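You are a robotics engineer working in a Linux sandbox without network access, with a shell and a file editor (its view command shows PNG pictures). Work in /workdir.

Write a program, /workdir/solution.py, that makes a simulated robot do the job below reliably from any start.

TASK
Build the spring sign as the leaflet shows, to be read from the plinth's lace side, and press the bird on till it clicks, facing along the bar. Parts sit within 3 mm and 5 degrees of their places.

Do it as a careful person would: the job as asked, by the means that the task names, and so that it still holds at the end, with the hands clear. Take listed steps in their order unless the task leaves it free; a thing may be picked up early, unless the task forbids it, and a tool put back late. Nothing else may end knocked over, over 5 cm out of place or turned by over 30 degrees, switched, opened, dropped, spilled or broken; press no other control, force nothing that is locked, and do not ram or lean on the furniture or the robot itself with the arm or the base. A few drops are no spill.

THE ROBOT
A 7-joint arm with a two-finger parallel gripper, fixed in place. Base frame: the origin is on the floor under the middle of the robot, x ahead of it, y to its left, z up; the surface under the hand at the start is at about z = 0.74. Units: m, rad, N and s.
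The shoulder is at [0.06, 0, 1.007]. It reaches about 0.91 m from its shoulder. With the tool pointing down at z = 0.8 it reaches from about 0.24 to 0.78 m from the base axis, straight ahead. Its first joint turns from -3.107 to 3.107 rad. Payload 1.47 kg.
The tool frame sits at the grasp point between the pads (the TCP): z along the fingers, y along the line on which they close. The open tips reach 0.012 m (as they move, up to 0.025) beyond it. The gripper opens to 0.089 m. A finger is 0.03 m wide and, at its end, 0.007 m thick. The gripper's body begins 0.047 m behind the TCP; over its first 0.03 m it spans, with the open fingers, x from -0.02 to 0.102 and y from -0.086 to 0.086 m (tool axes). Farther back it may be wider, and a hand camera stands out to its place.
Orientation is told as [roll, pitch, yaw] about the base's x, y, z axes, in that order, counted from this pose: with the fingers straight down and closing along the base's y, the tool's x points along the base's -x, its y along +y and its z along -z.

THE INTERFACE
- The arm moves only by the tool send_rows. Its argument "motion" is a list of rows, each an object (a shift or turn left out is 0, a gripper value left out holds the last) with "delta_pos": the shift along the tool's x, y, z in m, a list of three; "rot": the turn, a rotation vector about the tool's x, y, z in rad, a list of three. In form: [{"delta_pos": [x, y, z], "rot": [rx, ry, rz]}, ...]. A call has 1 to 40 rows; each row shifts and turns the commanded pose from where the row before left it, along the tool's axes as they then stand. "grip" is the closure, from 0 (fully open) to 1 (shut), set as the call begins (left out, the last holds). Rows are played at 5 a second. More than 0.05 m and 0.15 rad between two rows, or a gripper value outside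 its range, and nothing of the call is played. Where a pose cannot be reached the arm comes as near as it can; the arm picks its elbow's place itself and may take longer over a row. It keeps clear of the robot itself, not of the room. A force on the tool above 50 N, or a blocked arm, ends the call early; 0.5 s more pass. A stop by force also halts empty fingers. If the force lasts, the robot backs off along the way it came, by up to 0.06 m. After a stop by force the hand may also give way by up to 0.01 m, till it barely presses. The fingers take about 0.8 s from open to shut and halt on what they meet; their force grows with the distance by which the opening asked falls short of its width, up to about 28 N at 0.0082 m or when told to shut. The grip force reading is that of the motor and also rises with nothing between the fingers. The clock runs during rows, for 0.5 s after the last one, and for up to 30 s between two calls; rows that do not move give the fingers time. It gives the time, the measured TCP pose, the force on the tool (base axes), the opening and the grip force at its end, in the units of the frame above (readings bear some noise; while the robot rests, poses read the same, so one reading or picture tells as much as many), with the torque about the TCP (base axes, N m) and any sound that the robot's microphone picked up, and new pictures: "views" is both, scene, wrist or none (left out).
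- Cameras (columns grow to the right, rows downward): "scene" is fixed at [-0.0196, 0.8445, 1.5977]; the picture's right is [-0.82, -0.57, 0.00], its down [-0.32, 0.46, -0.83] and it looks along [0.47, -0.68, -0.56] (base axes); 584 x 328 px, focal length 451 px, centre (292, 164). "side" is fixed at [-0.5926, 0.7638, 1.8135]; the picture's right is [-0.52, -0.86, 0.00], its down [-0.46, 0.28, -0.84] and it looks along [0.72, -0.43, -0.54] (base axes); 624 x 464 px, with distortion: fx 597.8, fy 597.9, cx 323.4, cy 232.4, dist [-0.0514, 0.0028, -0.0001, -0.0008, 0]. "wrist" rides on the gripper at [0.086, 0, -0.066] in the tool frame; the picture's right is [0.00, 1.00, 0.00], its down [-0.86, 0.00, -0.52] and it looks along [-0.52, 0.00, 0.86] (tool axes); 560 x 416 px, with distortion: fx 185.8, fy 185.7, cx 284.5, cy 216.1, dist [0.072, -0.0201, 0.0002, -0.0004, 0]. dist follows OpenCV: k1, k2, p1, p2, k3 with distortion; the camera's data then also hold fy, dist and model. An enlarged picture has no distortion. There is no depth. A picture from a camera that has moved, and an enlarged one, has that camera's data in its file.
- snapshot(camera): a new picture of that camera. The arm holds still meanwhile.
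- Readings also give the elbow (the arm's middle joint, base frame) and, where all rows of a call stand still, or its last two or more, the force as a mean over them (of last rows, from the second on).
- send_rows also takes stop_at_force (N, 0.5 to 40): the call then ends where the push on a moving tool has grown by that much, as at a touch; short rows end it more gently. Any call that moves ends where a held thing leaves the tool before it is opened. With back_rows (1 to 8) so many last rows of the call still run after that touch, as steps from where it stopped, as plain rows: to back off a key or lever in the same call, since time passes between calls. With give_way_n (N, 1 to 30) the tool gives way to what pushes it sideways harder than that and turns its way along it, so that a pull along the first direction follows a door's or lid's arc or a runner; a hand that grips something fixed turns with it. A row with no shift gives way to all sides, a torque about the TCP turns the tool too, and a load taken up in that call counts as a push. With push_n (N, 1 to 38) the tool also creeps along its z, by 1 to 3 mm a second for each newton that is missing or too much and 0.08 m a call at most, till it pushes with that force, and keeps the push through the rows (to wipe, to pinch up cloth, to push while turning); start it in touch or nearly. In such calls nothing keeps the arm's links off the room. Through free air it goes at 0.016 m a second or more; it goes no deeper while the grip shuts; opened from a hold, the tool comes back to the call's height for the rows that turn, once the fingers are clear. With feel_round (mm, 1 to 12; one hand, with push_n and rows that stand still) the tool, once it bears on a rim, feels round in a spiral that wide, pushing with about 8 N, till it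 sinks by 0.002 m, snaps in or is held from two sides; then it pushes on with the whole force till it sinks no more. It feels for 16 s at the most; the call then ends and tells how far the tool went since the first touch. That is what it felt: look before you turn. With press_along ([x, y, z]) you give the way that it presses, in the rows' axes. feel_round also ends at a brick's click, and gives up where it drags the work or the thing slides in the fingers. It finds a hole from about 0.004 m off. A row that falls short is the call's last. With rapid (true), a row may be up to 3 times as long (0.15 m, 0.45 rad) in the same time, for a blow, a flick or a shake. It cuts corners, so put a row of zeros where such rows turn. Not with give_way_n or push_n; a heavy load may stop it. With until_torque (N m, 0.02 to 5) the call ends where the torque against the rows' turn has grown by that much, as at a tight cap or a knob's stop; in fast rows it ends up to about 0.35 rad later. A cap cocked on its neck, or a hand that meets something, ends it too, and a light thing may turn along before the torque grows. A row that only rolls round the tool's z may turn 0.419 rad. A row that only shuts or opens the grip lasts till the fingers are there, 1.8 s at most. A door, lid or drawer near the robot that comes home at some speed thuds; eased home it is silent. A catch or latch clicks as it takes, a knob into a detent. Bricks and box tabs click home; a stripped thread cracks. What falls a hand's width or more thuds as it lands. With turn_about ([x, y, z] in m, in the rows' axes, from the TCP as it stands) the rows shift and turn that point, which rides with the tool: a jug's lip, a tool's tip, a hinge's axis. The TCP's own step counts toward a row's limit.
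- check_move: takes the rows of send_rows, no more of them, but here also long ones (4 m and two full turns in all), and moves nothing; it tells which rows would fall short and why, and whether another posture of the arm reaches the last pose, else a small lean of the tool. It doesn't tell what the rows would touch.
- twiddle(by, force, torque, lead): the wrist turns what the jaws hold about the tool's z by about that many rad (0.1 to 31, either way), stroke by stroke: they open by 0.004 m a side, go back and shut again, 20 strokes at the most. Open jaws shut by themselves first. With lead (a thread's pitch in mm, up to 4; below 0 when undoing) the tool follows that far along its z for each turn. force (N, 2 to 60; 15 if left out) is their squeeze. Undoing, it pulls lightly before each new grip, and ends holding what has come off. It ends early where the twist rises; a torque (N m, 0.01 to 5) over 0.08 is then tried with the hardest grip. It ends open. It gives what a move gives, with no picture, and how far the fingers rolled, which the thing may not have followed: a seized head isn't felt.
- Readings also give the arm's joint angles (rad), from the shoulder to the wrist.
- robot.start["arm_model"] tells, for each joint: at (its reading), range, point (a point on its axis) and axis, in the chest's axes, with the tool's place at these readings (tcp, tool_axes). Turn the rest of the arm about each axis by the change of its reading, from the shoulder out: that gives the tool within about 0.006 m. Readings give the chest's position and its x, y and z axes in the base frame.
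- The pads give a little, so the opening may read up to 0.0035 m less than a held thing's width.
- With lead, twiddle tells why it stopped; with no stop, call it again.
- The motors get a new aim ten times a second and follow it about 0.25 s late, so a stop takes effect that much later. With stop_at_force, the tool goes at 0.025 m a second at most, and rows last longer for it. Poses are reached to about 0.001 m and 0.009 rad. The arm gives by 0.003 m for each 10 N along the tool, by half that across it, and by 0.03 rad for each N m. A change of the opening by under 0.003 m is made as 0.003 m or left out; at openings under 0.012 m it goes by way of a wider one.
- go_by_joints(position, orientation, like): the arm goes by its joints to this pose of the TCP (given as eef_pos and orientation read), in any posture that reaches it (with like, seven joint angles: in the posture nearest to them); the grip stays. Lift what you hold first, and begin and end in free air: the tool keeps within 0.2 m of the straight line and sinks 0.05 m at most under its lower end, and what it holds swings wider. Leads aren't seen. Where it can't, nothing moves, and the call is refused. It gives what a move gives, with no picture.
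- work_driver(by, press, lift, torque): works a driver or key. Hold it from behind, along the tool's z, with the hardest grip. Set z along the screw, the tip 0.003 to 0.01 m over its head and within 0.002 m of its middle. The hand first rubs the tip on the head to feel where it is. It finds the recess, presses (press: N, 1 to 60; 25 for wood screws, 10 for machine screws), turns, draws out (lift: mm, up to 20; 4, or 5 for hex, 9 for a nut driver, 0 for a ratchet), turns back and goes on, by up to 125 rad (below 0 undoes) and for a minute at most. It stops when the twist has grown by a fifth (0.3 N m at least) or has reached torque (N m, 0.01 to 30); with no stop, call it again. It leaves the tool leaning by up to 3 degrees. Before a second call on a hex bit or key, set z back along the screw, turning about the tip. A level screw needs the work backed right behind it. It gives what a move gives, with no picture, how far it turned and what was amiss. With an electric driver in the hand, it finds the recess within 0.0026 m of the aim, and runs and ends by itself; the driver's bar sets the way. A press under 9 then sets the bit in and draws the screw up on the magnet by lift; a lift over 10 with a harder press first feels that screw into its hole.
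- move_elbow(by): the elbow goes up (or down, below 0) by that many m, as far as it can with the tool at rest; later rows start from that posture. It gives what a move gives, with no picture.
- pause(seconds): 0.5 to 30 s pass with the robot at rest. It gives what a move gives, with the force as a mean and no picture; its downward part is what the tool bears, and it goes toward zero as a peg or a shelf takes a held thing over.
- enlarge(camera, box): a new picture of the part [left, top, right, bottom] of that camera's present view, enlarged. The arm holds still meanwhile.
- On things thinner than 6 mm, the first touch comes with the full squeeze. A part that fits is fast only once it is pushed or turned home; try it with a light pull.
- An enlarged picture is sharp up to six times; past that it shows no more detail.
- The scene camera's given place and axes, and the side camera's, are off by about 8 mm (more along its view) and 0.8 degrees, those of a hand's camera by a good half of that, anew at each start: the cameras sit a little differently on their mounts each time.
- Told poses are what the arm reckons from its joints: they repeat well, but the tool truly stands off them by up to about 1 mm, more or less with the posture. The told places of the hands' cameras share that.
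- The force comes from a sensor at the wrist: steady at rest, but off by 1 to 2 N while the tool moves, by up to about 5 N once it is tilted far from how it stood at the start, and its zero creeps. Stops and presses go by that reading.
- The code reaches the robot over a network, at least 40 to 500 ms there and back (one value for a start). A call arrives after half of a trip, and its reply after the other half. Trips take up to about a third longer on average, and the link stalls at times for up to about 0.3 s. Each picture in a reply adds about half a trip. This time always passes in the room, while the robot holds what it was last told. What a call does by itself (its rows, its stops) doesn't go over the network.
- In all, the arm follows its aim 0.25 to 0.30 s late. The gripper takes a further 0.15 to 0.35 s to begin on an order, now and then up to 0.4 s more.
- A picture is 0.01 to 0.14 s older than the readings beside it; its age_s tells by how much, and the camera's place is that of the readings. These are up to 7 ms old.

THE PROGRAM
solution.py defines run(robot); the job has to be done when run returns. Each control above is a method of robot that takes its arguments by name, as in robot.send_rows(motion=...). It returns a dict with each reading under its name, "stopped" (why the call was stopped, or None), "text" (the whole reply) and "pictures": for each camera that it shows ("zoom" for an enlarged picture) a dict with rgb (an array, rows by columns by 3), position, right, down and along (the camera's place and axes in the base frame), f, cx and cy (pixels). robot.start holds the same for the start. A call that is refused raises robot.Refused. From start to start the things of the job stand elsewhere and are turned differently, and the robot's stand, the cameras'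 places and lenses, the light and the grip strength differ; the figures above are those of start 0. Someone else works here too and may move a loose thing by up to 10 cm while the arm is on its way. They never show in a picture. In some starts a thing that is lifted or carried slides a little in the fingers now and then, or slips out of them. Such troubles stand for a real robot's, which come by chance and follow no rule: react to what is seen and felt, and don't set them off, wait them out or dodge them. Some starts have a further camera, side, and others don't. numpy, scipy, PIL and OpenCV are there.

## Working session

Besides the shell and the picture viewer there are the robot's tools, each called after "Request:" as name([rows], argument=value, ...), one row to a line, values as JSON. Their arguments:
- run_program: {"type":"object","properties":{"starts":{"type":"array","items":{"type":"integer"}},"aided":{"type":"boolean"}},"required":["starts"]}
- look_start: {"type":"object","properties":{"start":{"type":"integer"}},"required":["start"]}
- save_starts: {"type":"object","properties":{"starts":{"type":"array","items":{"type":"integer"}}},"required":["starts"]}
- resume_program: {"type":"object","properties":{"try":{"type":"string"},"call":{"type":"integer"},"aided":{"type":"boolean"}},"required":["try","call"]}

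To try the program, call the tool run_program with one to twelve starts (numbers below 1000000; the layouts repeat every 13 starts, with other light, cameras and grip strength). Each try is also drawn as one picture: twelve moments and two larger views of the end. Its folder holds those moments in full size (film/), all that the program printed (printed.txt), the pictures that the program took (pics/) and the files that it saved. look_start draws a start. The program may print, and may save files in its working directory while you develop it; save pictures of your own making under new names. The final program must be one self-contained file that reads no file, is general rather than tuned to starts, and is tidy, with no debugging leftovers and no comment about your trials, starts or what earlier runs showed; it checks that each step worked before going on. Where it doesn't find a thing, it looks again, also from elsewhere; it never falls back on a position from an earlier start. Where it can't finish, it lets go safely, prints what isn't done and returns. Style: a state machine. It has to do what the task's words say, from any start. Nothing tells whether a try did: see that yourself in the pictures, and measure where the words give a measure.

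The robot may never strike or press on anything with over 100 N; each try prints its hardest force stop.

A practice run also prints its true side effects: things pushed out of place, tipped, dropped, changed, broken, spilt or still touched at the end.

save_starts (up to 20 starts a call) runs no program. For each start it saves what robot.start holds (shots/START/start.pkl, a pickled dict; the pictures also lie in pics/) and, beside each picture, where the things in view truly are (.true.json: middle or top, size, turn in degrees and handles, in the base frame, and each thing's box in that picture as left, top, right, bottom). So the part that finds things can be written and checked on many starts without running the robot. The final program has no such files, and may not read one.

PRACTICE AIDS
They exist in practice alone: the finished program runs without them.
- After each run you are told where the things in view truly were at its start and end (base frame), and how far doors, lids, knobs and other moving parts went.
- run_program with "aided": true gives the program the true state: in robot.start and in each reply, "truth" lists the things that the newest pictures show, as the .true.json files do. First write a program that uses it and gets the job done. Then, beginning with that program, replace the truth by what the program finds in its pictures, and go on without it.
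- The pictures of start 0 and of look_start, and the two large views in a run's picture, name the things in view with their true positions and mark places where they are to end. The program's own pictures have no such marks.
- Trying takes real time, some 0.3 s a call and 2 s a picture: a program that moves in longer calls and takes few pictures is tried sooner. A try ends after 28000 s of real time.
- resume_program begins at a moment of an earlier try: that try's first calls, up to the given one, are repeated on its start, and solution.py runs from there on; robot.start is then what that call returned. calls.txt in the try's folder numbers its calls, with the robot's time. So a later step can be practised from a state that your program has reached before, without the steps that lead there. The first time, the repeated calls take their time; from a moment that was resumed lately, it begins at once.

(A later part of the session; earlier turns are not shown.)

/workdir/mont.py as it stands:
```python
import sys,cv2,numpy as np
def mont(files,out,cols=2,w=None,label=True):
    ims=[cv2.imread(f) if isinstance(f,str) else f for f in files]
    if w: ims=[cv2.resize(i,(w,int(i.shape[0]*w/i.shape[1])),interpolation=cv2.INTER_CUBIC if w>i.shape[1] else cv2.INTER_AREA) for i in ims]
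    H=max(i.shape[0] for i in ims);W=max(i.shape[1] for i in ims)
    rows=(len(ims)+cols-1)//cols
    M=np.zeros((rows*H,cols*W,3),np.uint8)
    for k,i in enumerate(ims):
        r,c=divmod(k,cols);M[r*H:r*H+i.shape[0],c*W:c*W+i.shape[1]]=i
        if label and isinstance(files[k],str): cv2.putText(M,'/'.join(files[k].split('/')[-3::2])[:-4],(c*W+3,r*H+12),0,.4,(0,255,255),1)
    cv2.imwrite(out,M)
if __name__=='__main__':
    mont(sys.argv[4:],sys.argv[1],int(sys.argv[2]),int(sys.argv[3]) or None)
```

```bash
cd /workdir && cat dev/h_machine.py dev/z_note.py dev/x2.py nt
```

```text
# ---------------------------------------------------------------- the state machine

class State(Enum):
    SURVEY = "find the plinth and the table"
    CALIBRATE = "measure the camera's mount and find the lace side"
    TAKE_STOCK = "see where every thing is now"
    CHOOSE = "choose the next part in the leaflet's order"
    LOCATE = "look at that part closely"
    PLAN = "choose a grasp, and where to leave the part"
    APPROACH = "go over the part and see that it is still there"
    GRIP = "take the part and lift it"
    CARRY = "bring the part over where it is to go"
    SET_DOWN = "put the part on the table"
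    LINE_UP = "line the part up over its place"
    HOOK_ON = "get both ends of the bar over the posts"
    SINK = "lower the part into its place"
    PRESS_ON = "press the bird on till it clicks"
    BACK_OUT = "lift the part off a rim, to try again"
    LET_GO = "open and draw back"
    VERIFY = "see that the part sits in its place"
    INSPECT = "look the whole sign over"
    RECOVER = "get clear after trouble"
    FINISH = "let go, draw back and tell what is left"
    DONE = "nothing more"


TABLE_LEVEL = 0.74
OVERVIEW = [(0.46, 0.27), (0.66, 0.17), (0.66, -0.17), (0.46, -0.27), (0.46, 0.0)]
OVERVIEW_HEIGHT = 1.04
NEARLY_KNOWN = np.array([1.5 * MM, 1.5 * MM, 0.3 * MM, 0.001, 0.001, 0.02])
NEARLY_SEATED = np.array([3 * MM, 3 * MM, 3 * MM, 0.05, 0.05, 0.05])
MOST_PICKS = 10
AIMS = np.array([(0, 0), (0, 0), (1.5, 0), (-1.5, 0), (0, 1.5), (0, -1.5), (2, 2), (-2, -2), (2, -2), (-2, 2)]) * MM
MOST_TROUBLES = 40


class SignBuilder:
    """Each state is a method that does one step, checks it, and gives the next state."""

    def __init__(self, robot):
        self.arm = Arm(robot)
        self.plinth = Thing("plinth", PLINTH, [])
        self.leaflet = Thing("leaflet", LEAFLET, ["white"], heart=(0, 0.03, 0.045))
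        self.holder = Thing("post holder", HOLDER, ["brown"], likenesses=HALF_TURNS)
        self.letters = [letter_part(name, slot) for slot, name in enumerate(LETTERS)]
        self.posts = [post_part("left post", 0), post_part("right post", 1)]
        self.bar = bar_part()
        self.bird = bird_part(self.bar)
        self.parts = [*self.letters, *self.posts, self.bar, self.bird]
        self.things = [self.plinth, self.leaflet, self.bar, self.holder, *self.letters, *self.posts, self.bird]
        self.level, self.table, self.views = TABLE_LEVEL, None, []
        self.part = self.move = self.held = self.idle_force = None
        self.calibrated = self.bar_has_room = False
        self.troubles = self.overviews = self.sinkings = 0

    def run(self, state=State.SURVEY):
        while state is not State.DONE:
            note("state", self, state)
            try:
                state = getattr(self, state.name.lower())()
            except (Trouble, self.arm.robot.Refused) as trouble:
                print(f"Trouble while trying to {state.value}: {trouble}")
                note("trouble", self, state.name, trouble, self.arm.tool)
                self.troubles += 1
                state = State.RECOVER if self.troubles < MOST_TROUBLES else State.FINISH

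    # ---- moving

    def bodies(self, *but):
        return [thing.body for thing in self.things if thing.pose is not None and thing not in but]

    def travel(self, goal, headroom=0.1):
        """Go to the pose over the things on the table."""
        arm, holding = self.arm, self.held is not None
        poses = route(arm, goal, self.bodies(self.part) if holding else self.bodies(), self.level + headroom,
                      (self.part.shape, self.held) if holding else None)
        if poses is None:
            raise Trouble("no clear way")
        note("from", self)
        arm.follow(poses)
        arm.elbow_up()
        note("went", self, goal)
        if holding:
            self.part.pose = arm.tool @ self.held
        if apart(arm.tool, goal)[0] > 12 * MM or apart(arm.tool, goal)[1] > 0.1:
            raise Trouble("the arm fell short")

    def open_wide(self):
        if self.held is None and self.arm.opening < FULL_OPENING - 5 * MM:
            self.arm.open_to(FULL_OPENING)

    def pose_for(self, end):
        """The tool's pose that puts the held part at that pose."""
        return end @ inv(self.held)

    def place_of(self, part):
        """Where the part belongs: on the plinth, or on the bar's peg."""
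        place = self.plinth.pose @ part.place
        return frame(apply(self.bar.pose, BAR_HEIGHT * UP), place[:3, :3]) if part is self.bird else place

    # ---- looking

    def overview(self):
        """Whole pictures of the table from high above it, from somewhat other places each time."""
        shift = 0.04 * (self.overviews > 0) * rot((0, 0, 2.4 * self.overviews)) @ X_AXIS
        stations = [within_reach(frame(shift + (x, y, OVERVIEW_HEIGHT), tool_axes(0, 0.54))) for x, y in OVERVIEW]
        self.overviews, self.views = self.overviews + 1, []
        self.open_wide()
        for station in stations:
            self.travel(station, 0.15)
            if self.held is None:
                self.arm.unwind()
            self.views.append(self.arm.look())

    def close_view(self, thing, direction, margin=25 * MM):
        """An enlarged picture of the thing from about that direction; None if the hand can't get there."""
        middle = apply(thing.pose, thing.shape.middle)
        tool = viewpoint(self.arm, middle, unit(direction), 0.21 + 0.3 * thing.shape.radius,
                         self.bodies(), self.level + 0.11, self.bodies(thing))
        if tool is None:
            return None
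        self.travel(tool)
        return self.look_at(*thing.body, margin)

    def look_at(self, shape, pose, margin=8 * MM):
        corners = np.array(list(product(*zip(shape.lo - margin, shape.hi + margin))))
        return self.arm.look(apply(pose, corners))

    def look_closely(self, part, pose, margin=8 * MM):
        """Enlarged pictures of the part at that pose, and of its details."""
        return [self.look_at(shape, pose, margin) for shape in (part.shape, *part.details)]

    def shows(self, thing, views):
        """How well the thing shows in the views where it is believed to be."""
        heart = apply(thing.pose, thing.heart)
        return likeness(thing, thing.pose, windows_at(thing, heart, views, self.bodies(thing)))

    def find(self, thing, views):
        """Look for the thing in the views.  Gives its lead over any other way that it might lie."""
        thing.pose = None
        if thing in self.posts and self.find_in_holder(thing, views):
            return 1.0
        found = search(thing, views, self.bodies(), self.table)
        if not found or found[0][0] < 0.25:
            return 0.0
        best, thing.pose = found[0]
        return best - max((score for score, pose in found if not same_pose(thing, thing.pose, pose, 0.01, 0.5)), default=0)

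    def find_in_holder(self, post, views):
        if self.holder.pose is None:
            return False
        taken = [other.pose for other in self.posts if other.pose is not None]
        for seat in sorted((self.holder.pose @ seat for seat in HOLDER_SEATS), key=lambda T: np.hypot(*T[:2, 3])):
            if all(apart(seat, pose)[0] > 15 * MM for pose in taken):
                post.pose, support = fit(POST, seat, views, ON_TABLE * (0.3, 0.3, 1, 10, 10, 0.001),
                                         others=self.bodies(post))
                if support > 0.4 and self.shows(post, views) > 0.35:
                    return True
        post.pose = None
        return False

    def move_plinth(self, pose):
        """Take that as the plinth's pose; what is fitted goes along with it."""
        for thing in [part for part in self.parts if part.fitted]:
            thing.pose = pose @ inv(self.plinth.pose) @ thing.pose
        self.plinth.pose = pose

    def track_plinth(self, views):
        """Correct the plinth's pose by the views.  False if it doesn't show there."""
        guesses = [self.plinth.pose @ frame((x * MM, y * MM, 0)) for x in (0, 4, -4) for y in (0, 4, -4)]
        posts = self.posts if all(post.fitted for post in self.posts) else []
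        pose, support = fit_from(PLINTH_AND_POSTS if posts else PLINTH, guesses, views,
                                 NEARLY_KNOWN * (2, 2, 1, 1, 1, 1), 0.8, others=self.bodies(self.plinth, *posts))
        note("base", self, support, inv(self.plinth.pose) @ pose)
        if support > 0.6:
            self.move_plinth(pose)
        return support > 0.6

    def gauge_hold(self):
        """Measure how the part sits in the fingers.  Gives the pictures."""
        part, tool = self.part, self.arm.tool
        if self.arm.opening < 5 * MM:
            raise Trouble(f"the {part.name} isn't between the fingers")
        views = self.look_closely(part, tool @ self.held, 12 * MM)
        note("data", self, "hold", views, self.held)
        pose, support = fit_held(part, self.held, views)
        note("hold", self, views[-1], pose, support)
        if support < 0.5:
            raise Trouble(f"the {part.name} doesn't show as it should in the fingers")
        self.held, part.pose = inv(tool) @ pose, pose
        return views

    def is_seated(self, part, views):
        """Whether the views show the part at its place; they correct its pose."""
        place = self.place_of(part)
        guesses = [raised(place, share * part.sink) for share in (0, 0.25, 0.5, 0.75, 1)]
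        doubt = NEARLY_SEATED * (1, 1, 1, 1, 1, 0.001 if part.shape is POST else 1)
        note("data", self, "verify", views, place)
        part.pose, support = fit_from(part.shape, guesses, views, doubt, 0.8, others=self.bodies(part))
        distance, angle = apart(place @ frame(part.shape.middle), part.pose @ frame(part.shape.middle))
        note("verified", self, views, support, part, place)
        return support > 0.45 and distance < 3 * MM and angle < 5 * DEG

    # ---- the states: getting to know the table

    def survey(self):
        self.overview()
        self.arm.camera.balance(np.vstack([view.raw for view in self.views]))
        score, pose, view = find_plinth(self.views, self.level)
        if score < 0.5:
            raise Trouble("the plinth doesn't show")
        self.plinth.pose, _ = fit(PLINTH, pose, [view], ON_TABLE, (6, 4, 3, 2))
        self.table = Table(self.views, self.level)
        self.find(self.leaflet, self.views)
        return State.CALIBRATE

    def calibrate(self):
        camera, views, mount = self.arm.camera, [], self.arm.camera.mount
        top = apply(self.plinth.pose, PLINTH_TOP * UP)
        along = wrap(2 * (yaw_of(self.plinth.pose) - bearing_of(top) + np.pi / 2)) / 2 + bearing_of(top) - np.pi / 2
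        for turn, tilt, slant, distance in ((-1.2, 0, 0.55, 0.3), (0, 0, 0.3, 0.26), (0.5, 0.5, 0, 0.28),
                                            (1.57, 0.6, -0.25, 0.27), (2.64, -0.3, 0.6, 0.3), (3.14, 0, 0.3, 0.26)):
            axes = tool_axes(along + turn, tilt)
            eye = top + distance * rot((0, 0, along + turn)) @ rot((0, slant, 0)) @ UP
            with suppress(Trouble):
                self.travel(within_reach(frame(eye - axes @ camera.mount[:3, 3], axes)), 0.15)
                views.append(self.look_at(*self.plinth.body, 15 * MM))
        if len(views) < 4:
            raise Trouble("too few views of the plinth")
        pose, support = fit(PLINTH, self.plinth.pose, views, np.array([0.01, 0.01, 0.001, 0.001, 0.001, 0.1]),
                            (12, 12, 8, 5, 3, 2, 1, 0.6), mount_doubt=MOUNT_DOUBT)
        shares = [lace_share(pose @ turn, views + self.views) for turn in HALF_TURNS]
        note("calibrated", self, support, shares, pose)
        if support < 0.85 or shares == [None, None]:
            camera.mount = mount
            raise Trouble("the views of the plinth don't agree")
        self.plinth.pose = pose @ HALF_TURNS[np.argmax([0.3 if share is None else share for share in shares])]
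        self.level = self.table.level = pose[2, 3]
        self.leaflet.pose, self.calibrated = None, True
        return State.TAKE_STOCK

    def take_stock(self):
        if not self.views:
            self.overview()
        views, self.views = self.views, []
        note("data", self, "stock", views, None)
        if not self.track_plinth(views):
            self.refind_plinth(views)
        loose = [thing for thing in self.things[1:] if not thing.fitted and (self.held is None or thing is not self.part)]
        for thing in loose:
            if thing.pose is not None and self.shows(thing, views) < 0.4:
                thing.pose = None
        for thing in loose:
            if thing.pose is None:
                lead = self.find(thing, views)
                note("found", self, thing, lead)
        return State.CHOOSE if self.held is None else State.CARRY

    def refind_plinth(self, views):
        _, pose, _ = find_plinth(views, self.level)
        pose = min((pose @ turn for turn in HALF_TURNS), key=lambda T: apart(T, self.plinth.pose)[1])
        self.move_plinth(fit(PLINTH, pose, views, ON_TABLE, (6, 4, 3, 2))[0])
        if not self.track_plinth(views):
            raise Trouble("the plinth doesn't show")

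    # ---- the states: taking a part

    def choose(self):
        self.part = next((part for part in self.parts if not part.fitted), None)
        if self.part is None:
            return State.INSPECT
        if not self.bar_has_room and self.bar.pose is not None:
            if self.plan_room_for_bar() is None or self.bar.picks > 2:
                self.bar_has_room = True
            else:
                self.part = self.bar
        self.part.picks += 1
        if self.part.picks > MOST_PICKS:
            return State.FINISH
        return State.TAKE_STOCK if self.part.pose is None else State.LOCATE

    def plan_room_for_bar(self):
        """A move of the bar away from the plinth, if the letters would bar the way to it later."""
        later = [(part.shape, self.plinth.pose @ part.place) for part in self.letters + self.posts]
        later += self.bodies(self.bar, *self.letters, *self.posts)
        return plan_shift(self.bar, self.bodies(self.bar), later, self.table, self.arm.kinematics)

    def locate(self):
        part, views = self.part, []
        self.open_wide()
        inward = unit((SHOULDER - part.pose[:3, 3]) * (1, 1, 0))
        face = part.pose[:3, 1] * np.sign(part.pose[:3, 1] @ inward)
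        upright = lean_of(part.pose) < 0.3 and part.shape is not POST
        for turn in (-40, 40, 140, -140):
            view = self.close_view(part, rot((0, 0, turn * DEG)) @ (face if upright else inward) * 0.8 + UP)
            views += [view] * (view is not None)
            if len(views) < 2:
                continue
            note("data", self, "locate", views, part.pose)
            lead = self.find(part, views)
            note("located", self, views, lead)
            if part.pose is None:
                return State.TAKE_STOCK
            if lead > 0.06:
                return State.PLAN
        return State.TAKE_STOCK

    def plan(self):
        part = self.part
        if part is self.bar and not self.bar_has_room:
            self.move = self.plan_room_for_bar()
            self.bar_has_room = self.move is None
        else:
            self.move = plan_move(part, self.place_of(part), self.bodies(part), self.table, self.arm.kinematics)
        note("planned", self)
        return State.APPROACH if self.move else State.TAKE_STOCK

    def approach(self):
        part, move = self.part, self.move
        self.travel(raised(move.start @ move.grasp.entry, LIFT + 10 * MM))
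        views = self.look_closely(part, move.start)
        note("data", self, "hover", views, move.start)
        part.pose, support = fit(part.shape, move.start, views, NEARLY_KNOWN, others=self.bodies(part))
        note("hover", self, views[0], part.pose, support)
        if support < 0.4 or self.shows(part, views[:1]) < 0.4:
            raise Trouble(f"the {part.name} isn't where it was")
        return State.GRIP

    def grip(self):
        arm, part, grasp = self.arm, self.part, self.move.grasp
        entry = part.pose @ grasp.entry
        arm.open_to(grasp.opening)
        arm.settle(raised(entry, LIFT))
        if arm.touch(entry, 5, 5 * MM):
            raise Trouble(f"the hand met something on its way down to the {part.name}")
        arm.settle(entry)
        arm.open_to(0)
        note("closed", self, entry)
        if abs(arm.opening - grasp.width) > 4 * MM:
            raise Trouble(f"the fingers didn't close on the {part.name} as they should")
        self.held = inv(arm.tool) @ part.pose if grasp.entry is grasp.tool else inv(grasp.tool)
        arm.glide(raised(arm.tool, LIFT), 10 * MM)
        self.gauge_hold()
        self.sinkings = 0
        return State.CARRY

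    # ---- the states: leaving a part

    def carry(self):
        part, move, bodies = self.part, self.move, self.bodies(self.part)
        if move.final:
            move.end = min((self.place_of(part) @ turn for turn in part.likenesses), key=lambda T: apart(T, move.end)[1])
        if plan_leaving(move.grasp, self.held, [move.end], bodies, self.level, self.arm.kinematics) is None:
            self.plan_aside()
        self.travel(self.pose_for(self.lookout()), 0.1 if move.final else 0.02)
        return State.LINE_UP if move.final else State.SET_DOWN

    def lookout(self):
        """Where the held part waits over its goal, so that the camera sees both."""
        part, move = self.part, self.move
        above = raised(move.end, 25 * MM + part.sink * move.final)
        if part is self.bar and move.final:
            return shifted(above, 50 * MM * (above @ inv(self.held))[:3, 0] - 80 * MM * self.plinth.pose[:3, 1])
        return above

    def plan_aside(self):
        """Change the move, so that the held part is put on the table."""
        part, move, bodies = self.part, self.move, self.bodies(self.part)
        end = plan_leaving(move.grasp, self.held, rest_poses(part, part.rests, bodies, self.table), bodies,
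                           self.level, self.arm.kinematics)
        note("aside", self, end)
        if end is None:
            raise Trouble(f"no room to put the {part.name} down")
        move.end, move.final = end, False

    def set_down(self):
        arm, end = self.arm, self.move.end
        self.gauge_hold()
        arm.settle(self.pose_for(raised(end, 6 * MM)), tolerance=MM)
        touched = arm.touch(raised(arm.tool, -12 * MM), 2.5, 2 * MM)
        note("sunk", self, end)
        if not touched:
            raise Trouble(f"the {self.part.name} didn't meet the table")
        self.part.pose = end
        return State.LET_GO

    def line_up(self):
        arm, part, move = self.arm, self.part, self.move
        views, before = self.gauge_hold(), self.place_of(part)
        if part is self.bird:
            self.track_bar()
        elif not self.track_plinth(views[:1]):
            raise Trouble("the plinth isn't where it was")
        move.end = self.place_of(part) @ inv(before) @ move.end
        if part is self.bar:
            arm.glide(self.pose_for(raised(move.end, part.sink + 25 * MM)))
        above = shifted(move.end, np.r_[AIMS[self.sinkings], part.sink + 4 * MM])
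        arm.settle(self.pose_for(above), self.held[None, :3, 3])
        note("lined", self, views[0], above)
        self.idle_force = arm.force
        return State.HOOK_ON if part is self.bar else State.SINK

    def track_bar(self):
        views = self.look_closely(self.bar, self.bar.pose)
        pose, support = fit(*self.bar.body, views, NEARLY_KNOWN * (2, 2, 2, 1, 1, 1), others=self.bodies(self.bar))
        note("bar", self, support, inv(self.bar.pose) @ pose)
        note("pic", self, views[1], (BAR, pose))
        if support < 0.6:
            raise Trouble("the bar isn't where it was")
        self.bar.pose = pose

    def proud_by(self):
        """How far the held part is above its place."""
        return (self.arm.tool @ self.held)[2, 3] - self.move.end[2, 3]

    def hook_on(self):
        arm, idle_torque = self.arm, self.arm.torque
        for _ in range(6):
            arm.glide(raised(arm.tool, -1.7 * MM))
            if np.linalg.norm(arm.torque - idle_torque) > 0.25 or arm.force[2] - self.idle_force[2] > 4:
                note("sunk", self, self.move.end)
                return State.BACK_OUT
        return State.SINK

    def sink(self):
        arm, part = self.arm, self.part
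        touched = arm.touch(raised(arm.tool, -self.proud_by() - 7 * MM), 5)
        note("sunk", self, self.move.end)
        if touched and part is self.bird:
            return State.PRESS_ON
        if touched and self.proud_by() > 1.5 * MM:
            arm.press(8, **({} if part is self.bar else {"feel_round": 3}))
            note("felt", self, self.move.end)
        if not touched or abs(self.proud_by()) > 3 * MM:
            return State.BACK_OUT
        arm.ease_off(self.idle_force)
        part.pose = self.move.end
        return State.LET_GO

    def back_out(self):
        self.arm.glide(raised(self.arm.tool, self.part.sink + 25 * MM - self.proud_by()), 5 * MM)
        self.sinkings += 1
        if self.sinkings == len(AIMS):
            self.plan_aside()
        return State.CARRY

    def press_on(self):
        for force in (15, 25, 35):
            self.arm.press(force, 10)
            note("pushed", self, self.move.end)
            if "click" in self.arm.told:
                break
        self.arm.ease_off(self.idle_force)
        note("eased", self, self.move.end)
        self.part.pose = self.move.end
        return State.LET_GO

    def let_go(self):
        arm = self.arm
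        self.held = None
        arm.open_to(self.move.grasp.opening)
        arm.glide(raised(arm.tool, LIFT + 10 * MM), 10 * MM)
        return State.VERIFY if self.move.final else State.CHOOSE

    def verify(self):
        part = self.part
        self.open_wide()
        views = [self.close_view(part, self.plinth.pose[:3, :3] @ (side, -0.7, 1), 20 * MM) for side in (0.6, -0.6)]
        views = [view for view in views if view]
        if not views:
            raise Trouble(f"no view of the {part.name}")
        self.track_plinth(views)
        part.fitted = self.is_seated(part, views)
        return State.CHOOSE if part.fitted else State.TAKE_STOCK

    # ---- the states: trouble, and the end

    def inspect(self):
        return State.FINISH

    def recover(self):
        arm = self.arm
        if self.held is not None and arm.opening < 5 * MM:
            self.held = self.part.pose = None
        if self.held is None and arm.opening < FULL_OPENING - 5 * MM:
            arm.open_to(max(arm.opening + 12 * MM, self.move.grasp.opening))
        arm.glide(within_reach(raised(arm.tool, max(self.level + 0.2 - arm.tool[2, 3], 0.03))), 10 * MM)
        self.views = []
        return State.TAKE_STOCK if self.calibrated else State.SURVEY

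    def finish(self):
        with suppress(Trouble):
            self.travel(frame((*OVERVIEW[-1], OVERVIEW_HEIGHT), tool_axes(0)))
        missing = [part.name for part in self.parts if not part.fitted]
        print("Not done: " + ", ".join(missing) + "." if missing else "The sign is built.")
        return State.DONE


def run(robot):
    SignBuilder(robot).run()


np.set_printoptions(suppress=True,linewidth=200,precision=1)
import time as _time, pickle as _pickle
_n=[0];_t0=_time.time()
def _six(T): return '(%s | %s)'%(' '.join('%.1f'%v for v in T[:3,3]*1e3),' '.join('%.1f'%v for v in rotvec(T[:3,:3])/DEG))
def _draw(view,items,tag):
    im=view.raw[...,::-1].copy()
    for shape,pose in items:
        X,_,o=shape.edges_seen(apply(inv(pose),view.pose[:3,3]))
        if not len(X): continue
        W=apply(pose,X);h=view.hidden(W,[])
        for u,oo in zip(view.project(W[~h]),o[~h]):
            x,y=int(round(u[0])),int(round(u[1]))
            if 0<=x<im.shape[1] and 0<=y<im.shape[0]: im[y:y+2,x:x+2]=(0,255,0) if oo else (255,255,0)
    _n[0]+=1;cv2.imwrite('d%03d_%s.jpg'%(_n[0],tag.replace(' ','_')),im,[1,88]);return _n[0]
_calls=[0];_cost=[0]
def _dump(b):
    d={k:v for k,v in b.__dict__.items() if k in('level','table','calibrated','bar_has_room','troubles','overviews','sinkings','held','idle_force')}
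    d['table']=None if b.table is None else dict(b.table.__dict__)
    d['things']=[(t.pose,t.fitted,getattr(t,'picks',0)) for t in b.things];d['cam']=dict(b.arm.camera.__dict__);d['kin']=dict(b.arm.kinematics.__dict__)
    d['part']=None if b.part is None else b.things.index(b.part)
    d['move']=None if b.move is None else (dict(b.move.grasp.__dict__),b.move.start,b.move.end,b.move.final)
    return d
class _Counted:
    def __init__(s,r): s._r=r;s.start=r.start;s.Refused=r.Refused
    def __getattr__(s,k):
        f=getattr(s._r,k)
        def g(**kw):
            _calls[0]+=1;return f(**kw)
        return g
def run(robot):
    SignBuilder(_Counted(robot)).run()
_states={}
def note(what,b,*a):
    if what=='cost': _cost[0]=a[0];return
    if what=='state':
        _states[_calls[0]]=(a[0].name,_dump(b));_pickle.dump(_states,open('states.pkl','wb'));return
    if what=='data':
        V=[(cv2.imencode('.jpg',v.raw[...,::-1],[1,97,cv2.IMWRITE_JPEG_SAMPLING_FACTOR,cv2.IMWRITE_JPEG_SAMPLING_FACTOR_444])[1],v.f,v.centre,v.tool,v.opening) for v in a[1]]
        with open('data.pkl','ab') as f: _pickle.dump((a[0],_calls[0],V,a[2],_dump(b)),f)
        return
    if what=='from': b._from=b.arm.tool;return
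    p=b.part;n=p.name if p else '';arm=b.arm;s=''
    if what=='calibrated': s='sup %.2f lace %s plinth %s'%(a[0],a[1],_six(a[2]))
    elif what=='found': n=a[0].name;s='lead %.2f %s'%(a[1],_six(a[0].pose) if a[0].pose is not None else None)
    elif what=='located':
        s='lead %.2f %s'%(a[1],_six(p.pose) if p.pose is not None else None)
        for v in a[0][-2:]: s+=' #%d'%_draw(v,[p.body] if p.pose is not None else [],'loc_'+n)
    elif what=='planned':
        m=b.move;s='none' if m is None else 'w%d final %s cost %.1f tilt %d>%d end %s'%(m.grasp.width/MM,m.final,_cost[0],np.arccos(max(-1,min(1,-(m.start@m.grasp.entry)[2,2])))/DEG,np.arccos(max(-1,min(1,-(m.end@m.grasp.tool)[2,2])))/DEG,_six(m.end))
    elif what=='hover': s='sup %.2f like %.2f d %s #%d'%(a[2],b.shows(p,[a[0]]),_six(inv(b.move.start)@a[1]),_draw(a[0],[(p.shape,a[1])],'hover_'+n))
    elif what=='closed': s='w %.1f err %s F %s q %s'%(arm.opening/MM,_six(inv(a[0])@arm.tool),arm.force,arm.joints)
    elif what=='hold': s='sup %.2f w %.1f d %s #%d'%(a[2],arm.opening/MM,_six(inv(arm.tool@b.held)@a[1]),_draw(a[0],[(p.shape,a[1]),b.plinth.body],'hold_'+n))
    elif what=='lined': s='off %s'%(_six(inv(a[1])@arm.tool@b.held))
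    elif what=='went':
        d=apart(arm.tool,a[0])
        if d[0]<.005 and d[1]<.03 and abs(arm.joints[2])<.8: return
        s='short %.0f mm %.2f q %s to %s'%(d[0]*1e3,d[1],arm.joints,_six(a[0]))
    elif what in('sunk','felt','pushed','eased'): s='off %s F %s %s %s'%(_six(inv(a[0])@arm.tool@b.held),arm.force,(arm.stopped or '')[:40],[l[:150] for l in arm.told.split('\n') if l.split(':')[0] not in('clock','eef_pos','orientation','wrist_force','mean force','wrist_torque','grip_width','gripper_force','joint angles','elbow','chest position','chest axes','joints allow a turn about the tool\'s z of') and 'stopped' not in l and l.strip()] or '')
    elif what=='verified':
        p=a[2];n=p.name;s='sup %.2f off %s'%(a[1],_six(inv(frame(p.shape.middle))@inv(a[3])@p.pose@frame(p.shape.middle)))
        for v in a[0]: s+=' #%d'%_draw(v,[p.body],'ver_'+n)
    elif what=='pic': s='#%d'%_draw(a[0],a[1:],'pic_'+n)
    elif what=='trouble': s='%s %s at %s from %s w %.1f'%(a[0],a[1],_six(a[2]),_six(getattr(b,'_from',a[2])),arm.opening/MM)
    else: s=' '.join(_six(x) if getattr(x,'shape',0)==(4,4) else '%.2f'%x if isinstance(x,float) else '#%d'%_draw(x,[p.body] if p and p.pose is not None else [],what) if isinstance(x,View) else str(x) for x in a)
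    with open('notes.txt','a') as f: f.write('%3d c%d %s %s: %s\n'%(_time.time()-_t0,_calls[0],what,n,s))
def run(robot):
    b=SignBuilder(_Counted(robot))
    b.parts=b.parts[6:]
    b.bar_has_room=True
    b.run()
#!/bin/bash
# nt run start [pattern]
grep -v -e ' went ' -e ' found ' /workdir/runs/$1_start$2/notes.txt | grep -E "${3:-.}" | sed -e 's/stopped in row \([0-9]*\): the force on the tool/touch\1/' -e 's/-0\.0/0/g' -e 's/\b0\.0\b/0/g' | cut -c1-${4:-230}
```

```bash
cd /workdir && ./nt 016 8 . 260; echo; ./nt 016 1 'bird|bar' 260 | head -60
```

```text
 22 c25 calibrated : sup 0.99 lace [np.float64(0.9921171171171171), None] plinth (638.5 4.6 739.9 | 0 -0.1 -79.0)
 22 c25 base : 0.93 (-0.5 0.2 -0.3 | 0 0.1 0)
 38 c29 located left post: lead 1.00 (696.5 242.6 745.8 | -0.1 -0.1 -81.9) #1 #2
 38 c29 planned left post: w12 final True cost 0.1 tilt 4>5 end (608.6 159.2 755.6 | 0.1 0 -79.0)
 40 c32 hover left post: sup 0.97 like 0.77 d (-1.2 0.7 0.8 | 0 0 1.5) #3
 43 c39 closed left post: w 12.0 err (0 0.5 0.1 | 0.3 0.4 0.2) F [ 0.3 -0.1 -0.2] q [ 0.   0.9  0.5  1.1 -0.3  1.2 -1. ]
 45 c42 hold left post: sup 0.88 w 12.0 d (-0.1 -0.2 -0.2 | -0.3 0.1 0) #4
 47 c45 hold left post: sup 0.72 w 12.0 d (0 0 -0.2 | -0.1 0 0) #5
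 48 c45 base left post: 0.99 (-0.2 -0.4 0.3 | 0 -0.1 0)
 49 c48 lined left post: off (0.6 0.2 0.2 | 0 -0.1 0.2)
 50 c49 sunk left post: off (0.7 0.4 0 | 0 -0.1 0.2) F [0.3 0.  0.7] touch7  
 54 c57 base left post: 0.97 (1.5 0 -0.1 | 0 0 -0.1)
 54 c57 verified left post: sup 0.94 off (0.2 -0.7 1.7 | 0.1 0 0) #6 #7
 57 c61 located right post: lead 1.00 (688.4 292.1 745.8 | -0.2 0.1 -81.9) #8 #9
 58 c61 planned right post: w12 final True cost 0.1 tilt 4>4 end (668.3 -150.5 755.9 | 0 -0.1 -109.0)
 59 c64 hover right post: sup 0.97 like 0.73 d (-2.2 0.6 -0.7 | 0 0 -2.2) #10
 62 c70 closed right post: w 12.0 err (-0.6 -0.3 -0.1 | -0.1 0 -0.4) F [0.3 0.4 0.2] q [-2.3 -1.   2.5  1.1  0.6  1.2 -0.2]
 64 c73 hold right post: sup 0.88 w 12.0 d (1.3 -0.2 -4.6 | -0.3 0.9 0.2) #11
 67 c77 hold right post: sup 0.89 w 11.5 d (0.2 0.1 -0.4 | 0 -0.3 0) #12
 67 c77 base right post: 0.83 (-1.2 -0.8 -0.6 | 0 0.1 0)
 68 c79 lined right post: off (0.2 0.2 0.1 | 0.1 -0.2 0.2)
 69 c80 sunk right post: off (0.9 0.1 -3.2 | 0 -0.4 0.2) F [ 0.1 -0.1  0.6] touch7  
 72 c85 hold right post: sup 0.91 w 11.5 d (1.0 0.1 -0.1 | 0 -0.8 0.1) #13
 72 c85 base right post: 0.91 (-0.1 0.4 -0.6 | 0 0.1 -0.1)
 74 c89 lined right post: off (0.4 0.1 0 | 0 -0.3 0)
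 75 c90 sunk right post: off (1.2 0.3 12.3 | -0.1 -0.3 0.1) F [0.  0.2 0.2] touch5  
 89 c96 hold right post: sup 0.91 w 12.0 d (2.0 0.4 0.9 | 0.2 -1.4 0.1) #14
 89 c96 base right post: 1.00 (0.6 -0.8 -0.7 | 0 0.1 -0.1)
 89 c97 lined right post: off (-0.4 0 -0.1 | 0 0.1 -0.2)
 90 c98 sunk right post: off (-1.0 1.6 14.1 | 0 0.1 -0.2) F [0.2 0.2 0.4] touch4  
102 c104 hold right post: sup 0.90 w 12.0 d (-2.8 -0.3 1.2 | -0.2 1.7 0.1) #15
102 c104 base right post: 1.00 (0.1 -0.1 -0.3 | 0 0 0.1)
103 c105 lined right post: off (-0.3 0.1 0.6 | -0.1 0 0)
104 c106 sunk right post: off (-0.8 -0.8 14.4 | 0 0.3 0.1) F [0.2 0.2 0.4] touch4  
115 c116 base right post: 0.99 (1.3 0 0.2 | 0 -0.1 0.1)
115 c116 verified right post: sup 0.71 off (0.1 -0.7 1.2 | -0.3 0 0) #16 #17
118 c121 located bar: lead 0.62 (751.1 -54.4 739.8 | 0 0 95.1) #18 #19
118 c121 planned bar: w22 final True cost 0.1 tilt 0>0 end (637.2 2.7 859.7 | 0.1 0 -79.1)
121 c125 hover bar: sup 0.93 like 0.78 d (0.6 -0.6 -1.6 | 0 0 0.1) #20
123 c130 closed bar: w 22.1 err (-0.3 0.1 0.7 | -0.1 -0.2 -0.2) F [-0.7  0.3  0. ] q [-2.9 -1.2  2.4  1.   0.7  1.2  1.1]
125 c133 hold bar: sup 0.77 w 22.1 d (0.2 0.5 -1.8 | 0.3 -0.1 0.1) #21
131 c136 hold bar: sup 0.71 w 22.1 d (0.1 -0.1 0 | 0 -0.1 0) #22
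131 c136 base bar: 0.94 (-1.1 -0.6 -0.3 | 0 0 0.1)
133 c138 lined bar: off (0.1 -0.2 0.3 | -0.5 -0.1 -0.1)
136 c145 sunk bar: off (0.6 0.4 -0.3 | -0.2 -0.3 0) F [-0.3  0.2  0.4] touch4  
141 c152 base bar: 0.94 (-0.8 0.9 -0.7 | 0 0 0)
141 c152 verified bar: sup 0.91 off (0.5 0.3 -0.4 | -0.7 0.1 0) #23 #24
144 c158 located bird: lead 0.53 (487.9 -242.0 752.7 | 5.1 -134.7 -115.0) #25 #26
145 c158 planned bird: w55 final False cost 8.5 tilt 0>1 end (596.8 -257.5 752.7 | 96.5 -25.9 -22.1)
147 c161 hover bird: sup 0.80 like 0.58 d (0.2 -1.9 -1.0 | 0 -0.1 0) #27
149 c166 closed bird: w 54.8 err (-0.2 0.8 -0.8 | 0 0 -0.2) F [-0.1  0.1  0. ] q [-2.8 -0.5  2.3  2.2  0.7  0.7  0.6]
151 c168 hold bird: sup 0.96 w 54.8 d (1.6 -0.4 0.6 | 0.7 -0.2 1.2) #28
154 c171 hold bird: sup 0.90 w 54.8 d (-0.1 0 0 | 0 0 0.1) #29
156 c173 sunk bird: off (-0.1 -3.3 0.4 | -0.1 0 0.1) F [0.  0.2 0.3] touch7  
161 c182 located bird: lead 0.45 (595.5 -255.9 752.7 | 96.6 -25.4 -21.7) #30 #31
162 c182 planned bird: w55 final False cost 4.6 tilt 59>40 end (581.6 -277.2 739.9 | 0 0 60.0)
162 c182 trouble bird: APPROACH no clear way at (551.4 -270.8 878.8 | -49.7 172.9 0.2) from (492.0 -253.7 878.9 | -153.8 -93.2 0.3) w 88.3
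173 c198 base bird: 0.93 (-0.5 1.4 1.8 | 0 0.1 0)
178 c203 located bird: lead 0.61 (598.6 -256.2 752.7 | 96.5 -25.8 -22.0) #32 #33
179 c203 planned bird: w55 final False cost 4.6 tilt 58>40 end (581.6 -277.2 739.9 | 0 0 60.0)
182 c206 hover bird: sup 0.97 like 0.91 d (0 0 -0.1 | 0 0.2 0) #34
186 c215 closed bird: w 54.8 err (-0.1 -0.2 -0.7 | 0.3 -0.1 -0.2) F [ 0.8  0.3 -0.4] q [-1.2  1.   0.5  1.4  0.6  1.2 -2.2]
188 c217 hold bird: sup 0.87 w 54.8 d (0.1 -0.3 -0.6 | 0 0.1 0) #35
194 c220 hold bird: sup 0.96 w 54.8 d (-0.1 -0.3 -0.1 | -0.1 0 0) #36
195 c222 sunk bird: off (0.4 0 -0.3 | 0 0 0.2) F [-1.   0.   0.8] touch5  
197 c225 trouble bird: LOCATE no clear way at (562.5 -266.4 843.8 | 36.2 136.0 -13.4) from (575.8 -295.9 815.9 | -117.4 -68.6 -66.3) w 88.3
209 c242 base bird: 0.90 (0.4 0 0.6 | 0 0 0)
212 c246 located bird: lead 0.75 (582.5 -276.9 739.9 | 0 -0.1 60.0) #37 #38
212 c246 planned bird: w12 final True cost 0 tilt 0>0 end (639.0 4.4 896.6 | 0.1 0 -79.0)
214 c248 hover bird: sup 0.96 like 0.84 d (-0.2 -0.6 0.2 | 0 0 0.4) #39
218 c258 closed bird: w 12.0 err (-0.2 0.1 0.6 | 0.2 0.3 0) F [-0.3  0.   0.2] q [-0.9  0.7  0.4  1.7 -0.4  0.8 -1.3]
220 c260 hold bird: sup 0.90 w 12.0 d (0.1 -0.2 -0.5 | 0 0.3 0) #40
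226 c262 hold bird: sup 0.92 w 12.0 d (-0.1 -0.1 -0.1 | 0.1 0.2 0.2) #41
227 c264 bar bird: 0.97 (-0.6 -1.5 0.6 | 0 0 0)
227 c264 pic bird: #42
229 c266 lined bird: off (0 0.2 -0.2 | 0.1 0 -0.3)
230 c267 sunk bird: off (0.4 0.8 1.6 | 0.1 0.1 -0.2) F [0.  0.1 1. ] touch5  
234 c268 pushed bird: off (0.9 3.1 0.8 | 0.4 -0.3 -0.2) F [-0.7  0.3 14.4]  
237 c269 pushed bird: off (0.7 5.1 -0.2 | 0.8 -0.4 -0.3) F [-0.5  0.  24.6]  ['heard: snap']
239 c270 pushed bird: off (1.3 7.8 -0.4 | 1.4 -0.4 -0.3) F [-1.1  0.3 33.7]  
241 c271 eased bird: off (0.7 5.7 -0.3 | 0.8 -0.4 -0.3) F [-0.4  0.  23.1]  
246 c278 base bird: 0.93 (0 0.7 -0.1 | 0 0 0)
246 c278 verified bird: sup 0.93 off (0.3 -0.2 0 | 0.5 -0.3 -0.4) #43 #44

 75 c87 located bar: lead 0.74 (747.3 -70.0 739.8 | 0 0 95.0) #15 #16
 75 c87 planned bar: w22 final True cost 0 tilt 0>0 end (636.4 -65.7 861.7 | 0.1 0 -78.6)
 77 c90 hover bar: sup 0.96 like 0.80 d (-0.1 0.2 0.4 | 0 0 -0.1) #17
 79 c94 closed bar: w 22.1 err (0 0.3 0.4 | -0.2 0.2 0.2) F [0.3 0.1 0.4] q [-0.1  1.  -0.   1.1  0.   1.1  1.4]
 81 c97 hold bar: sup 0.91 w 22.1 d (0 0.4 -0.1 | 0 0.1 0) #18
 85 c100 hold bar: sup 0.91 w 22.1 d (0.1 0.1 -0.1 | 0 0 0) #19
 85 c100 base bar: 0.97 (-0.2 1.8 0.2 | 0 0 0)
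 87 c104 lined bar: off (0.3 -0.2 0.2 | 0.1 0 0.2)
 89 c108 sunk bar: off (0.6 0.3 12.0 | 0.1 -0.6 0.2) F [-0.1  0.2  1.1]  
 91 c112 hold bar: sup 0.89 w 22.1 d (0 0.1 0 | 0 0 0) #20
 91 c112 base bar: 0.96 (-0.2 -0.2 0 | 0 0 0)
 92 c114 lined bar: off (0 0.2 0.2 | -0.1 -0.5 0.3)
 95 c121 sunk bar: off (0.1 0.5 0 | 0.2 -0.1 0.3) F [0.1 0.  0.7] touch4  
101 c129 base bar: 0.95 (0.6 -0.5 0.1 | 0 0 0)
101 c129 verified bar: sup 0.89 off (-0.4 -0.2 0.2 | -0.1 0 0.1) #21 #22
105 c134 located bird: lead 0.61 (513.1 -401.6 752.6 | 92.0 43.1 36.8) #23 #24
106 c134 planned bird: w55 final False cost 8.5 tilt 0>1 end (505.8 -388.9 752.6 | 88.8 -51.3 -43.8)
107 c136 hover bird: sup 0.99 like 0.90 d (-0.6 -0.8 -0.7 | 0 0.5 -0.1) #25
110 c141 closed bird: w 54.8 err (-0.1 -0.2 0.2 | 0.2 0.1 0) F [-0.1  0.2  0.3] q [-0.7  0.8  0.   1.4 -0.   0.9 -0. ]
111 c143 hold bird: sup 0.93 w 54.8 d (0.6 0 -0.6 | -0.2 0 0.2) #26
113 c145 hold bird: sup 0.98 w 54.8 d (0 -0.1 0 | 0 0 0.1) #27
114 c147 sunk bird: off (0.8 -0.5 0.1 | 0 0 0) F [0.1 0.3 0.3] touch6  
119 c154 located bird: lead 0.67 (506.0 -390.1 752.6 | 88.6 -51.8 -44.2) #28 #29
120 c154 planned bird: w55 final False cost 4.6 tilt 58>40 end (482.8 -398.4 739.7 | 0 0 30.0)
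123 c157 hover bird: sup 0.97 like 0.91 d (0.7 -0.3 0.4 | 0 -0.1 0) #30
127 c168 closed bird: w 54.8 err (0.7 0.1 -0.1 | -0.3 0 0) F [ 0.1 -0.4 -1.3] q [-1.2  0.8  0.1  1.7  1.1  1.1 -2.4]
129 c170 hold bird: sup 0.96 w 54.8 d (0.5 -0.1 -0.3 | 0 0 0) #31
135 c174 hold bird: sup 0.92 w 54.8 d (0.1 -0.1 0.1 | 0 0 0) #32
136 c176 sunk bird: off (-0.3 -0.5 0.2 | -0.1 -0.3 0.1) F [ 0.   0.1 -0.3] touch6  
138 c179 trouble bird: LOCATE no clear way at (471.2 -380.4 842.8 | 71.4 123.8 -25.3) from (466.2 -412.7 816.5 | -141.0 -36.6 -79.7) w 88.4
150 c199 base bird: 0.91 (-0.1 0.4 0.1 | 0 -0.1 0)
154 c203 located bird: lead 0.64 (482.8 -398.1 739.7 | 0 0 29.7) #33 #34
154 c203 planned bird: w12 final True cost 0 tilt 0>0 end (637.4 -65.0 898.4 | 0 -0.1 -78.7)
156 c205 hover bird: sup 0.97 like 0.83 d (-0.7 0.2 -0.3 | 0 0 0.3) #35
158 c210 closed bird: w 11.9 err (0 -0.3 -0.3 | 0 0 0.4) F [0.2 0.  0.1] q [-0.6  0.6 -0.1  1.8  0.1  0.8 -1.3]
160 c212 hold bird: sup 0.94 w 11.9 d (-0.4 0.2 0.2 | -0.1 0 -0.2) #36
165 c214 hold bird: sup 0.97 w 11.9 d (-0.5 0.1 -5.6 | 0.3 -0.1 0.3) #37
166 c216 bar bird: 0.96 (0.1 -0.4 -0.6 | 0 0 0)
166 c216 pic bird: #38
167 c217 lined bird: off (-0.3 0.1 -0.3 | 0.2 0.1 -0.5)
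169 c218 sunk bird: off (0.2 0.6 0.6 | 0.5 0 -0.4) F [0.2 0.  0.8] touch5  
171 c219 pushed bird: off (1.2 3.2 0 | 0.7 -0.1 -0.4) F [-0.4  0.3 14.6]  
174 c220 pushed bird: off (2.5 5.6 -1.5 | 1.4 -0.4 -0.5) F [-0.5 -0.8 24.6]  ['heard: snap']
176 c221 pushed bird: off (2.9 7.5 -7.9 | 1.9 -0.4 -0.4) F [-0.9  0.3 34.6]  
178 c222 eased bird: off (2.1 4.9 -8.0 | 1.2 -0.4 -0.4) F [-0.3  0.  22.7]  
183 c229 base bird: 0.73 (-0.7 -0.1 -0.2 | 0 0 0)
183 c229 verified bird: sup 0.25 off (0.2 -0.6 0.9 | 2.7 0.1 -1.4) #39 #40
191 c241 base bird: 0.80 (1.0 -0.2 0.1 | 0.1 0 0)
194 c246 located bird: lead 0.00 None #41 #42
205 c262 base bird: 0.74 (0.1 0.2 0.1 | 0 -0.1 -0.1)
214 c275 base bird: 0.82 (-0.3 -0.3 0.1 | 0 0 -0.1)
224 c288 base bird: 0.76 (0.1 -0.1 -0.2 | 0.1 0 0.1)
234 c302 base bird: 0.81 (0.3 0.3 0.3 | 0.1 0 0)
242 c315 base bird: 0.81 (-0.4 -0.2 0 | 0 0 0)
251 c328 base bird: 0.84 (0.1 0 -0.2 | 0.1 0 0.1)
```

```bash
cd /workdir && cat dev/lib.py dev/t11.py; sed -n 1,30p dev/t6.py; tail -30 runs/016_start8/calls.txt
```

```text
import glob,pickle,sys,time
def note(*a): pass
for _f in sorted(glob.glob('/workdir/dev/[a-g]_*.py')): exec(compile(open(_f).read(),_f,'exec'))
sys.path.insert(0,'/workdir')
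from mont import mont
np.set_printoptions(suppress=True,linewidth=200,precision=3)
NAMES={'pink letter':'S','yellow letter':'P','teal letter':'R','wooden tulip':'tulip','purple letter':'N','blue letter':'G'}
def load8(s):
    L,T=pickle.load(open(f'/workdir/runs/008_start{s}/log.pkl','rb'))
    st=pickle.load(open(f'/workdir/shots/{s}/start.pkl','rb'))
    tool=frame(st['eef_pos'],Rotation.from_euler('xyz',st['orientation']).as_matrix()@np.diag([-1.,1,-1]))
    cam=Camera(st['pictures']['wrist'],tool)
    cam.balance(np.vstack([l['pic']['rgb'] for l in L[:3]]))
    V=[View(l['pic'],frame(l['p'],l['R']),l['w'],cam) for l in L]
    return cam,V,T
def draw(view,items,scale=1):
    im=np.clip(view.raw,0,255).astype(np.uint8)[...,::-1].copy()
    if scale!=1: im=cv2.resize(im,None,fx=scale,fy=scale,interpolation=cv2.INTER_CUBIC)
    for shape,pose in items:
        X,_,o=shape.edges_seen(apply(inv(pose),view.pose[:3,3]))
        if not len(X): continue
        W=apply(pose,X);h=view.hidden(W,[])
        for u,oo in zip((view.project(W[~h])+.5)*scale-.5,o[~h]):
            x,y=int(round(u[0])),int(round(u[1]))
            if 0<=x<im.shape[1] and 0<=y<im.shape[0]: im[y:y+2,x:x+2]=(0,255,0) if oo else (255,255,0)
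    return im
exec(open('/workdir/dev/lib.py').read())
L=pickle.load(open('runs/013_start3/L.pkl','rb'))
class Cam: pass
ims=[]
def mk(l):
    tag,raw,f,c,tool,op,mount,gains,bar,bird=l
    cam=Cam();cam.mount=mount;cam.gains=gains
    return View({'rgb':raw,'f':f,'cx':c[0]+.5,'cy':c[1]+.5},tool,op,cam)
def rect(v,T,half,k=16):
    g=np.stack(np.meshgrid(np.arange(-half*k,half*k+1),np.arange(-half*k,half*k+1)),-1)/k*MM
    U=v.project(apply(T,np.c_[g.reshape(-1,2),np.zeros(g.size//2)])).reshape(g.shape)
    im=v.sample(v.raw,U).astype(np.float32);lo,hi=np.percentile(im[len(im)//5:-len(im)//5,len(im)//5:-len(im)//5],[1,97]);im=np.uint8(np.clip((im-lo)/(hi-lo)*230,0,255))[...,::-1].copy()
    return im
for l in L:
    v=mk(l)
    if l[0].startswith('hole-1'):
        x=int(l[0].split('_')[1])*MM
        p,s=fit(BAR,l[8],[v],ON_TABLE,(3,2,1,.6));print(s,(inv(l[8])@p)[:3,3]*1e3)
        im=rect(v,p@frame((x,0,0)),16)
        for r in(6,7,8):
            for a in range(0,360,15): cv2.circle(im,(int(256+16*r*np.cos(a*DEG)),int(256+16*r*np.sin(a*DEG))),1,(0,255,0),-1)
        ims.append(im)
    if l[0]=='bird':
        p,s=fit(BIRD,l[9],[v],ON_TABLE,(2,1,.6));im=rect(v,p,16)
        for r in(3,4,11):
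            for a in range(0,360,15): cv2.circle(im,(int(256+16*r*np.cos(a*DEG)),int(256+16*r*np.sin(a*DEG))),1,(0,255,0),-1)
        ims.append(im)
    if l[0] in('peg_held','peg_hover'):
        ims.append(draw(v,[(BAR,l[8])]))
mont(ims,'v/a.png',3,520)
exec(open('/workdir/dev/lib.py').read())
C=pickle.load(open('dev/cal8.pkl','rb'))
def true_things(T,P):
    o={'plinth':(PLINTH,P)}
    for n,t in T.items():
        c=t['centre'];y=t['yaw']*DEG
        if n in NAMES: o[NAMES[n]]=LETTERS[NAMES[n]],flat_frame(c[0],c[1],.74,y)
        elif n=='hello bar': o['bar']=BAR,flat_frame(c[0],c[1],.74,y)
        elif n=='post holder': o['holder']=HOLDER,flat_frame(c[0],c[1],.74,y)
        elif n.startswith('sign post'): o['post'+str(len([k for k in o if k[:4]=='post']))]=POST,flat_frame(c[0],c[1],.746,y)
        elif n=='wooden bird':
            R=rot((0,0,y))@rot((99*DEG,0,0));o['bird']=BIRD,frame(c-R@BIRD.middle,R)
        elif 'leaflet' in n:
            R=rot((0,0,y));o['leaflet']=LEAFLET,frame(c-R@LEAFLET.middle,R)
    return o
if __name__=='__main__':
  st={}
  for s in C:
    cam,V,T=load8(s);cam.mount,P=C[s];th=true_things(T,P)
    for v in V[:3]:
        outs={n:v.outline(sh.prisms,p)>0 for n,(sh,p) in th.items()}
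        g=np.percentile(v.hsv[2][v.clear_of_hand],25)
        for n,(sh,p) in th.items():
            oth=np.any([o for k,o in outs.items() if k!=n],0)
            for i,pr in enumerate(sh.prisms):
                m=v.outline([pr],p)
                for j,q in enumerate(sh.prisms):
                    if j!=i and (pr.colour=='wood' or q.colour=='red'): m[v.outline([q],p)>0]=0
                m=(cv2.erode(m,np.ones((3,3)))>0)&~oth&v.clear_of_hand
                if m.sum()>15: st.setdefault((pr.colour or n) if pr.colour!='white' else n[:4],{}).setdefault(s,[]).append((v.hsv[:,m]/np.array([1,1,g])[:,None]).T)
250 467.5 s send_rows
251 470.4 s send_rows
252 471.3 s send_rows
253 472.2 s send_rows
254 473.1 s send_rows
255 474.0 s send_rows
256 475.0 s send_rows
257 475.9 s send_rows
258 477.4 s send_rows
259 479.3 s send_rows
260 479.5 s enlarge
261 485.3 s send_rows
262 485.5 s enlarge
263 485.8 s enlarge
264 486.1 s enlarge
265 487.3 s send_rows
266 488.2 s send_rows
267 490.0 s send_rows
268 492.7 s send_rows
269 495.4 s send_rows
270 498.1 s send_rows
271 499.6 s send_rows
272 501.7 s send_rows
273 503.8 s send_rows
274 505.7 s send_rows
275 507.3 s send_rows
276 507.5 s enlarge
277 511.1 s send_rows
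278 511.3 s enlarge
279 514.2 s send_rows
```

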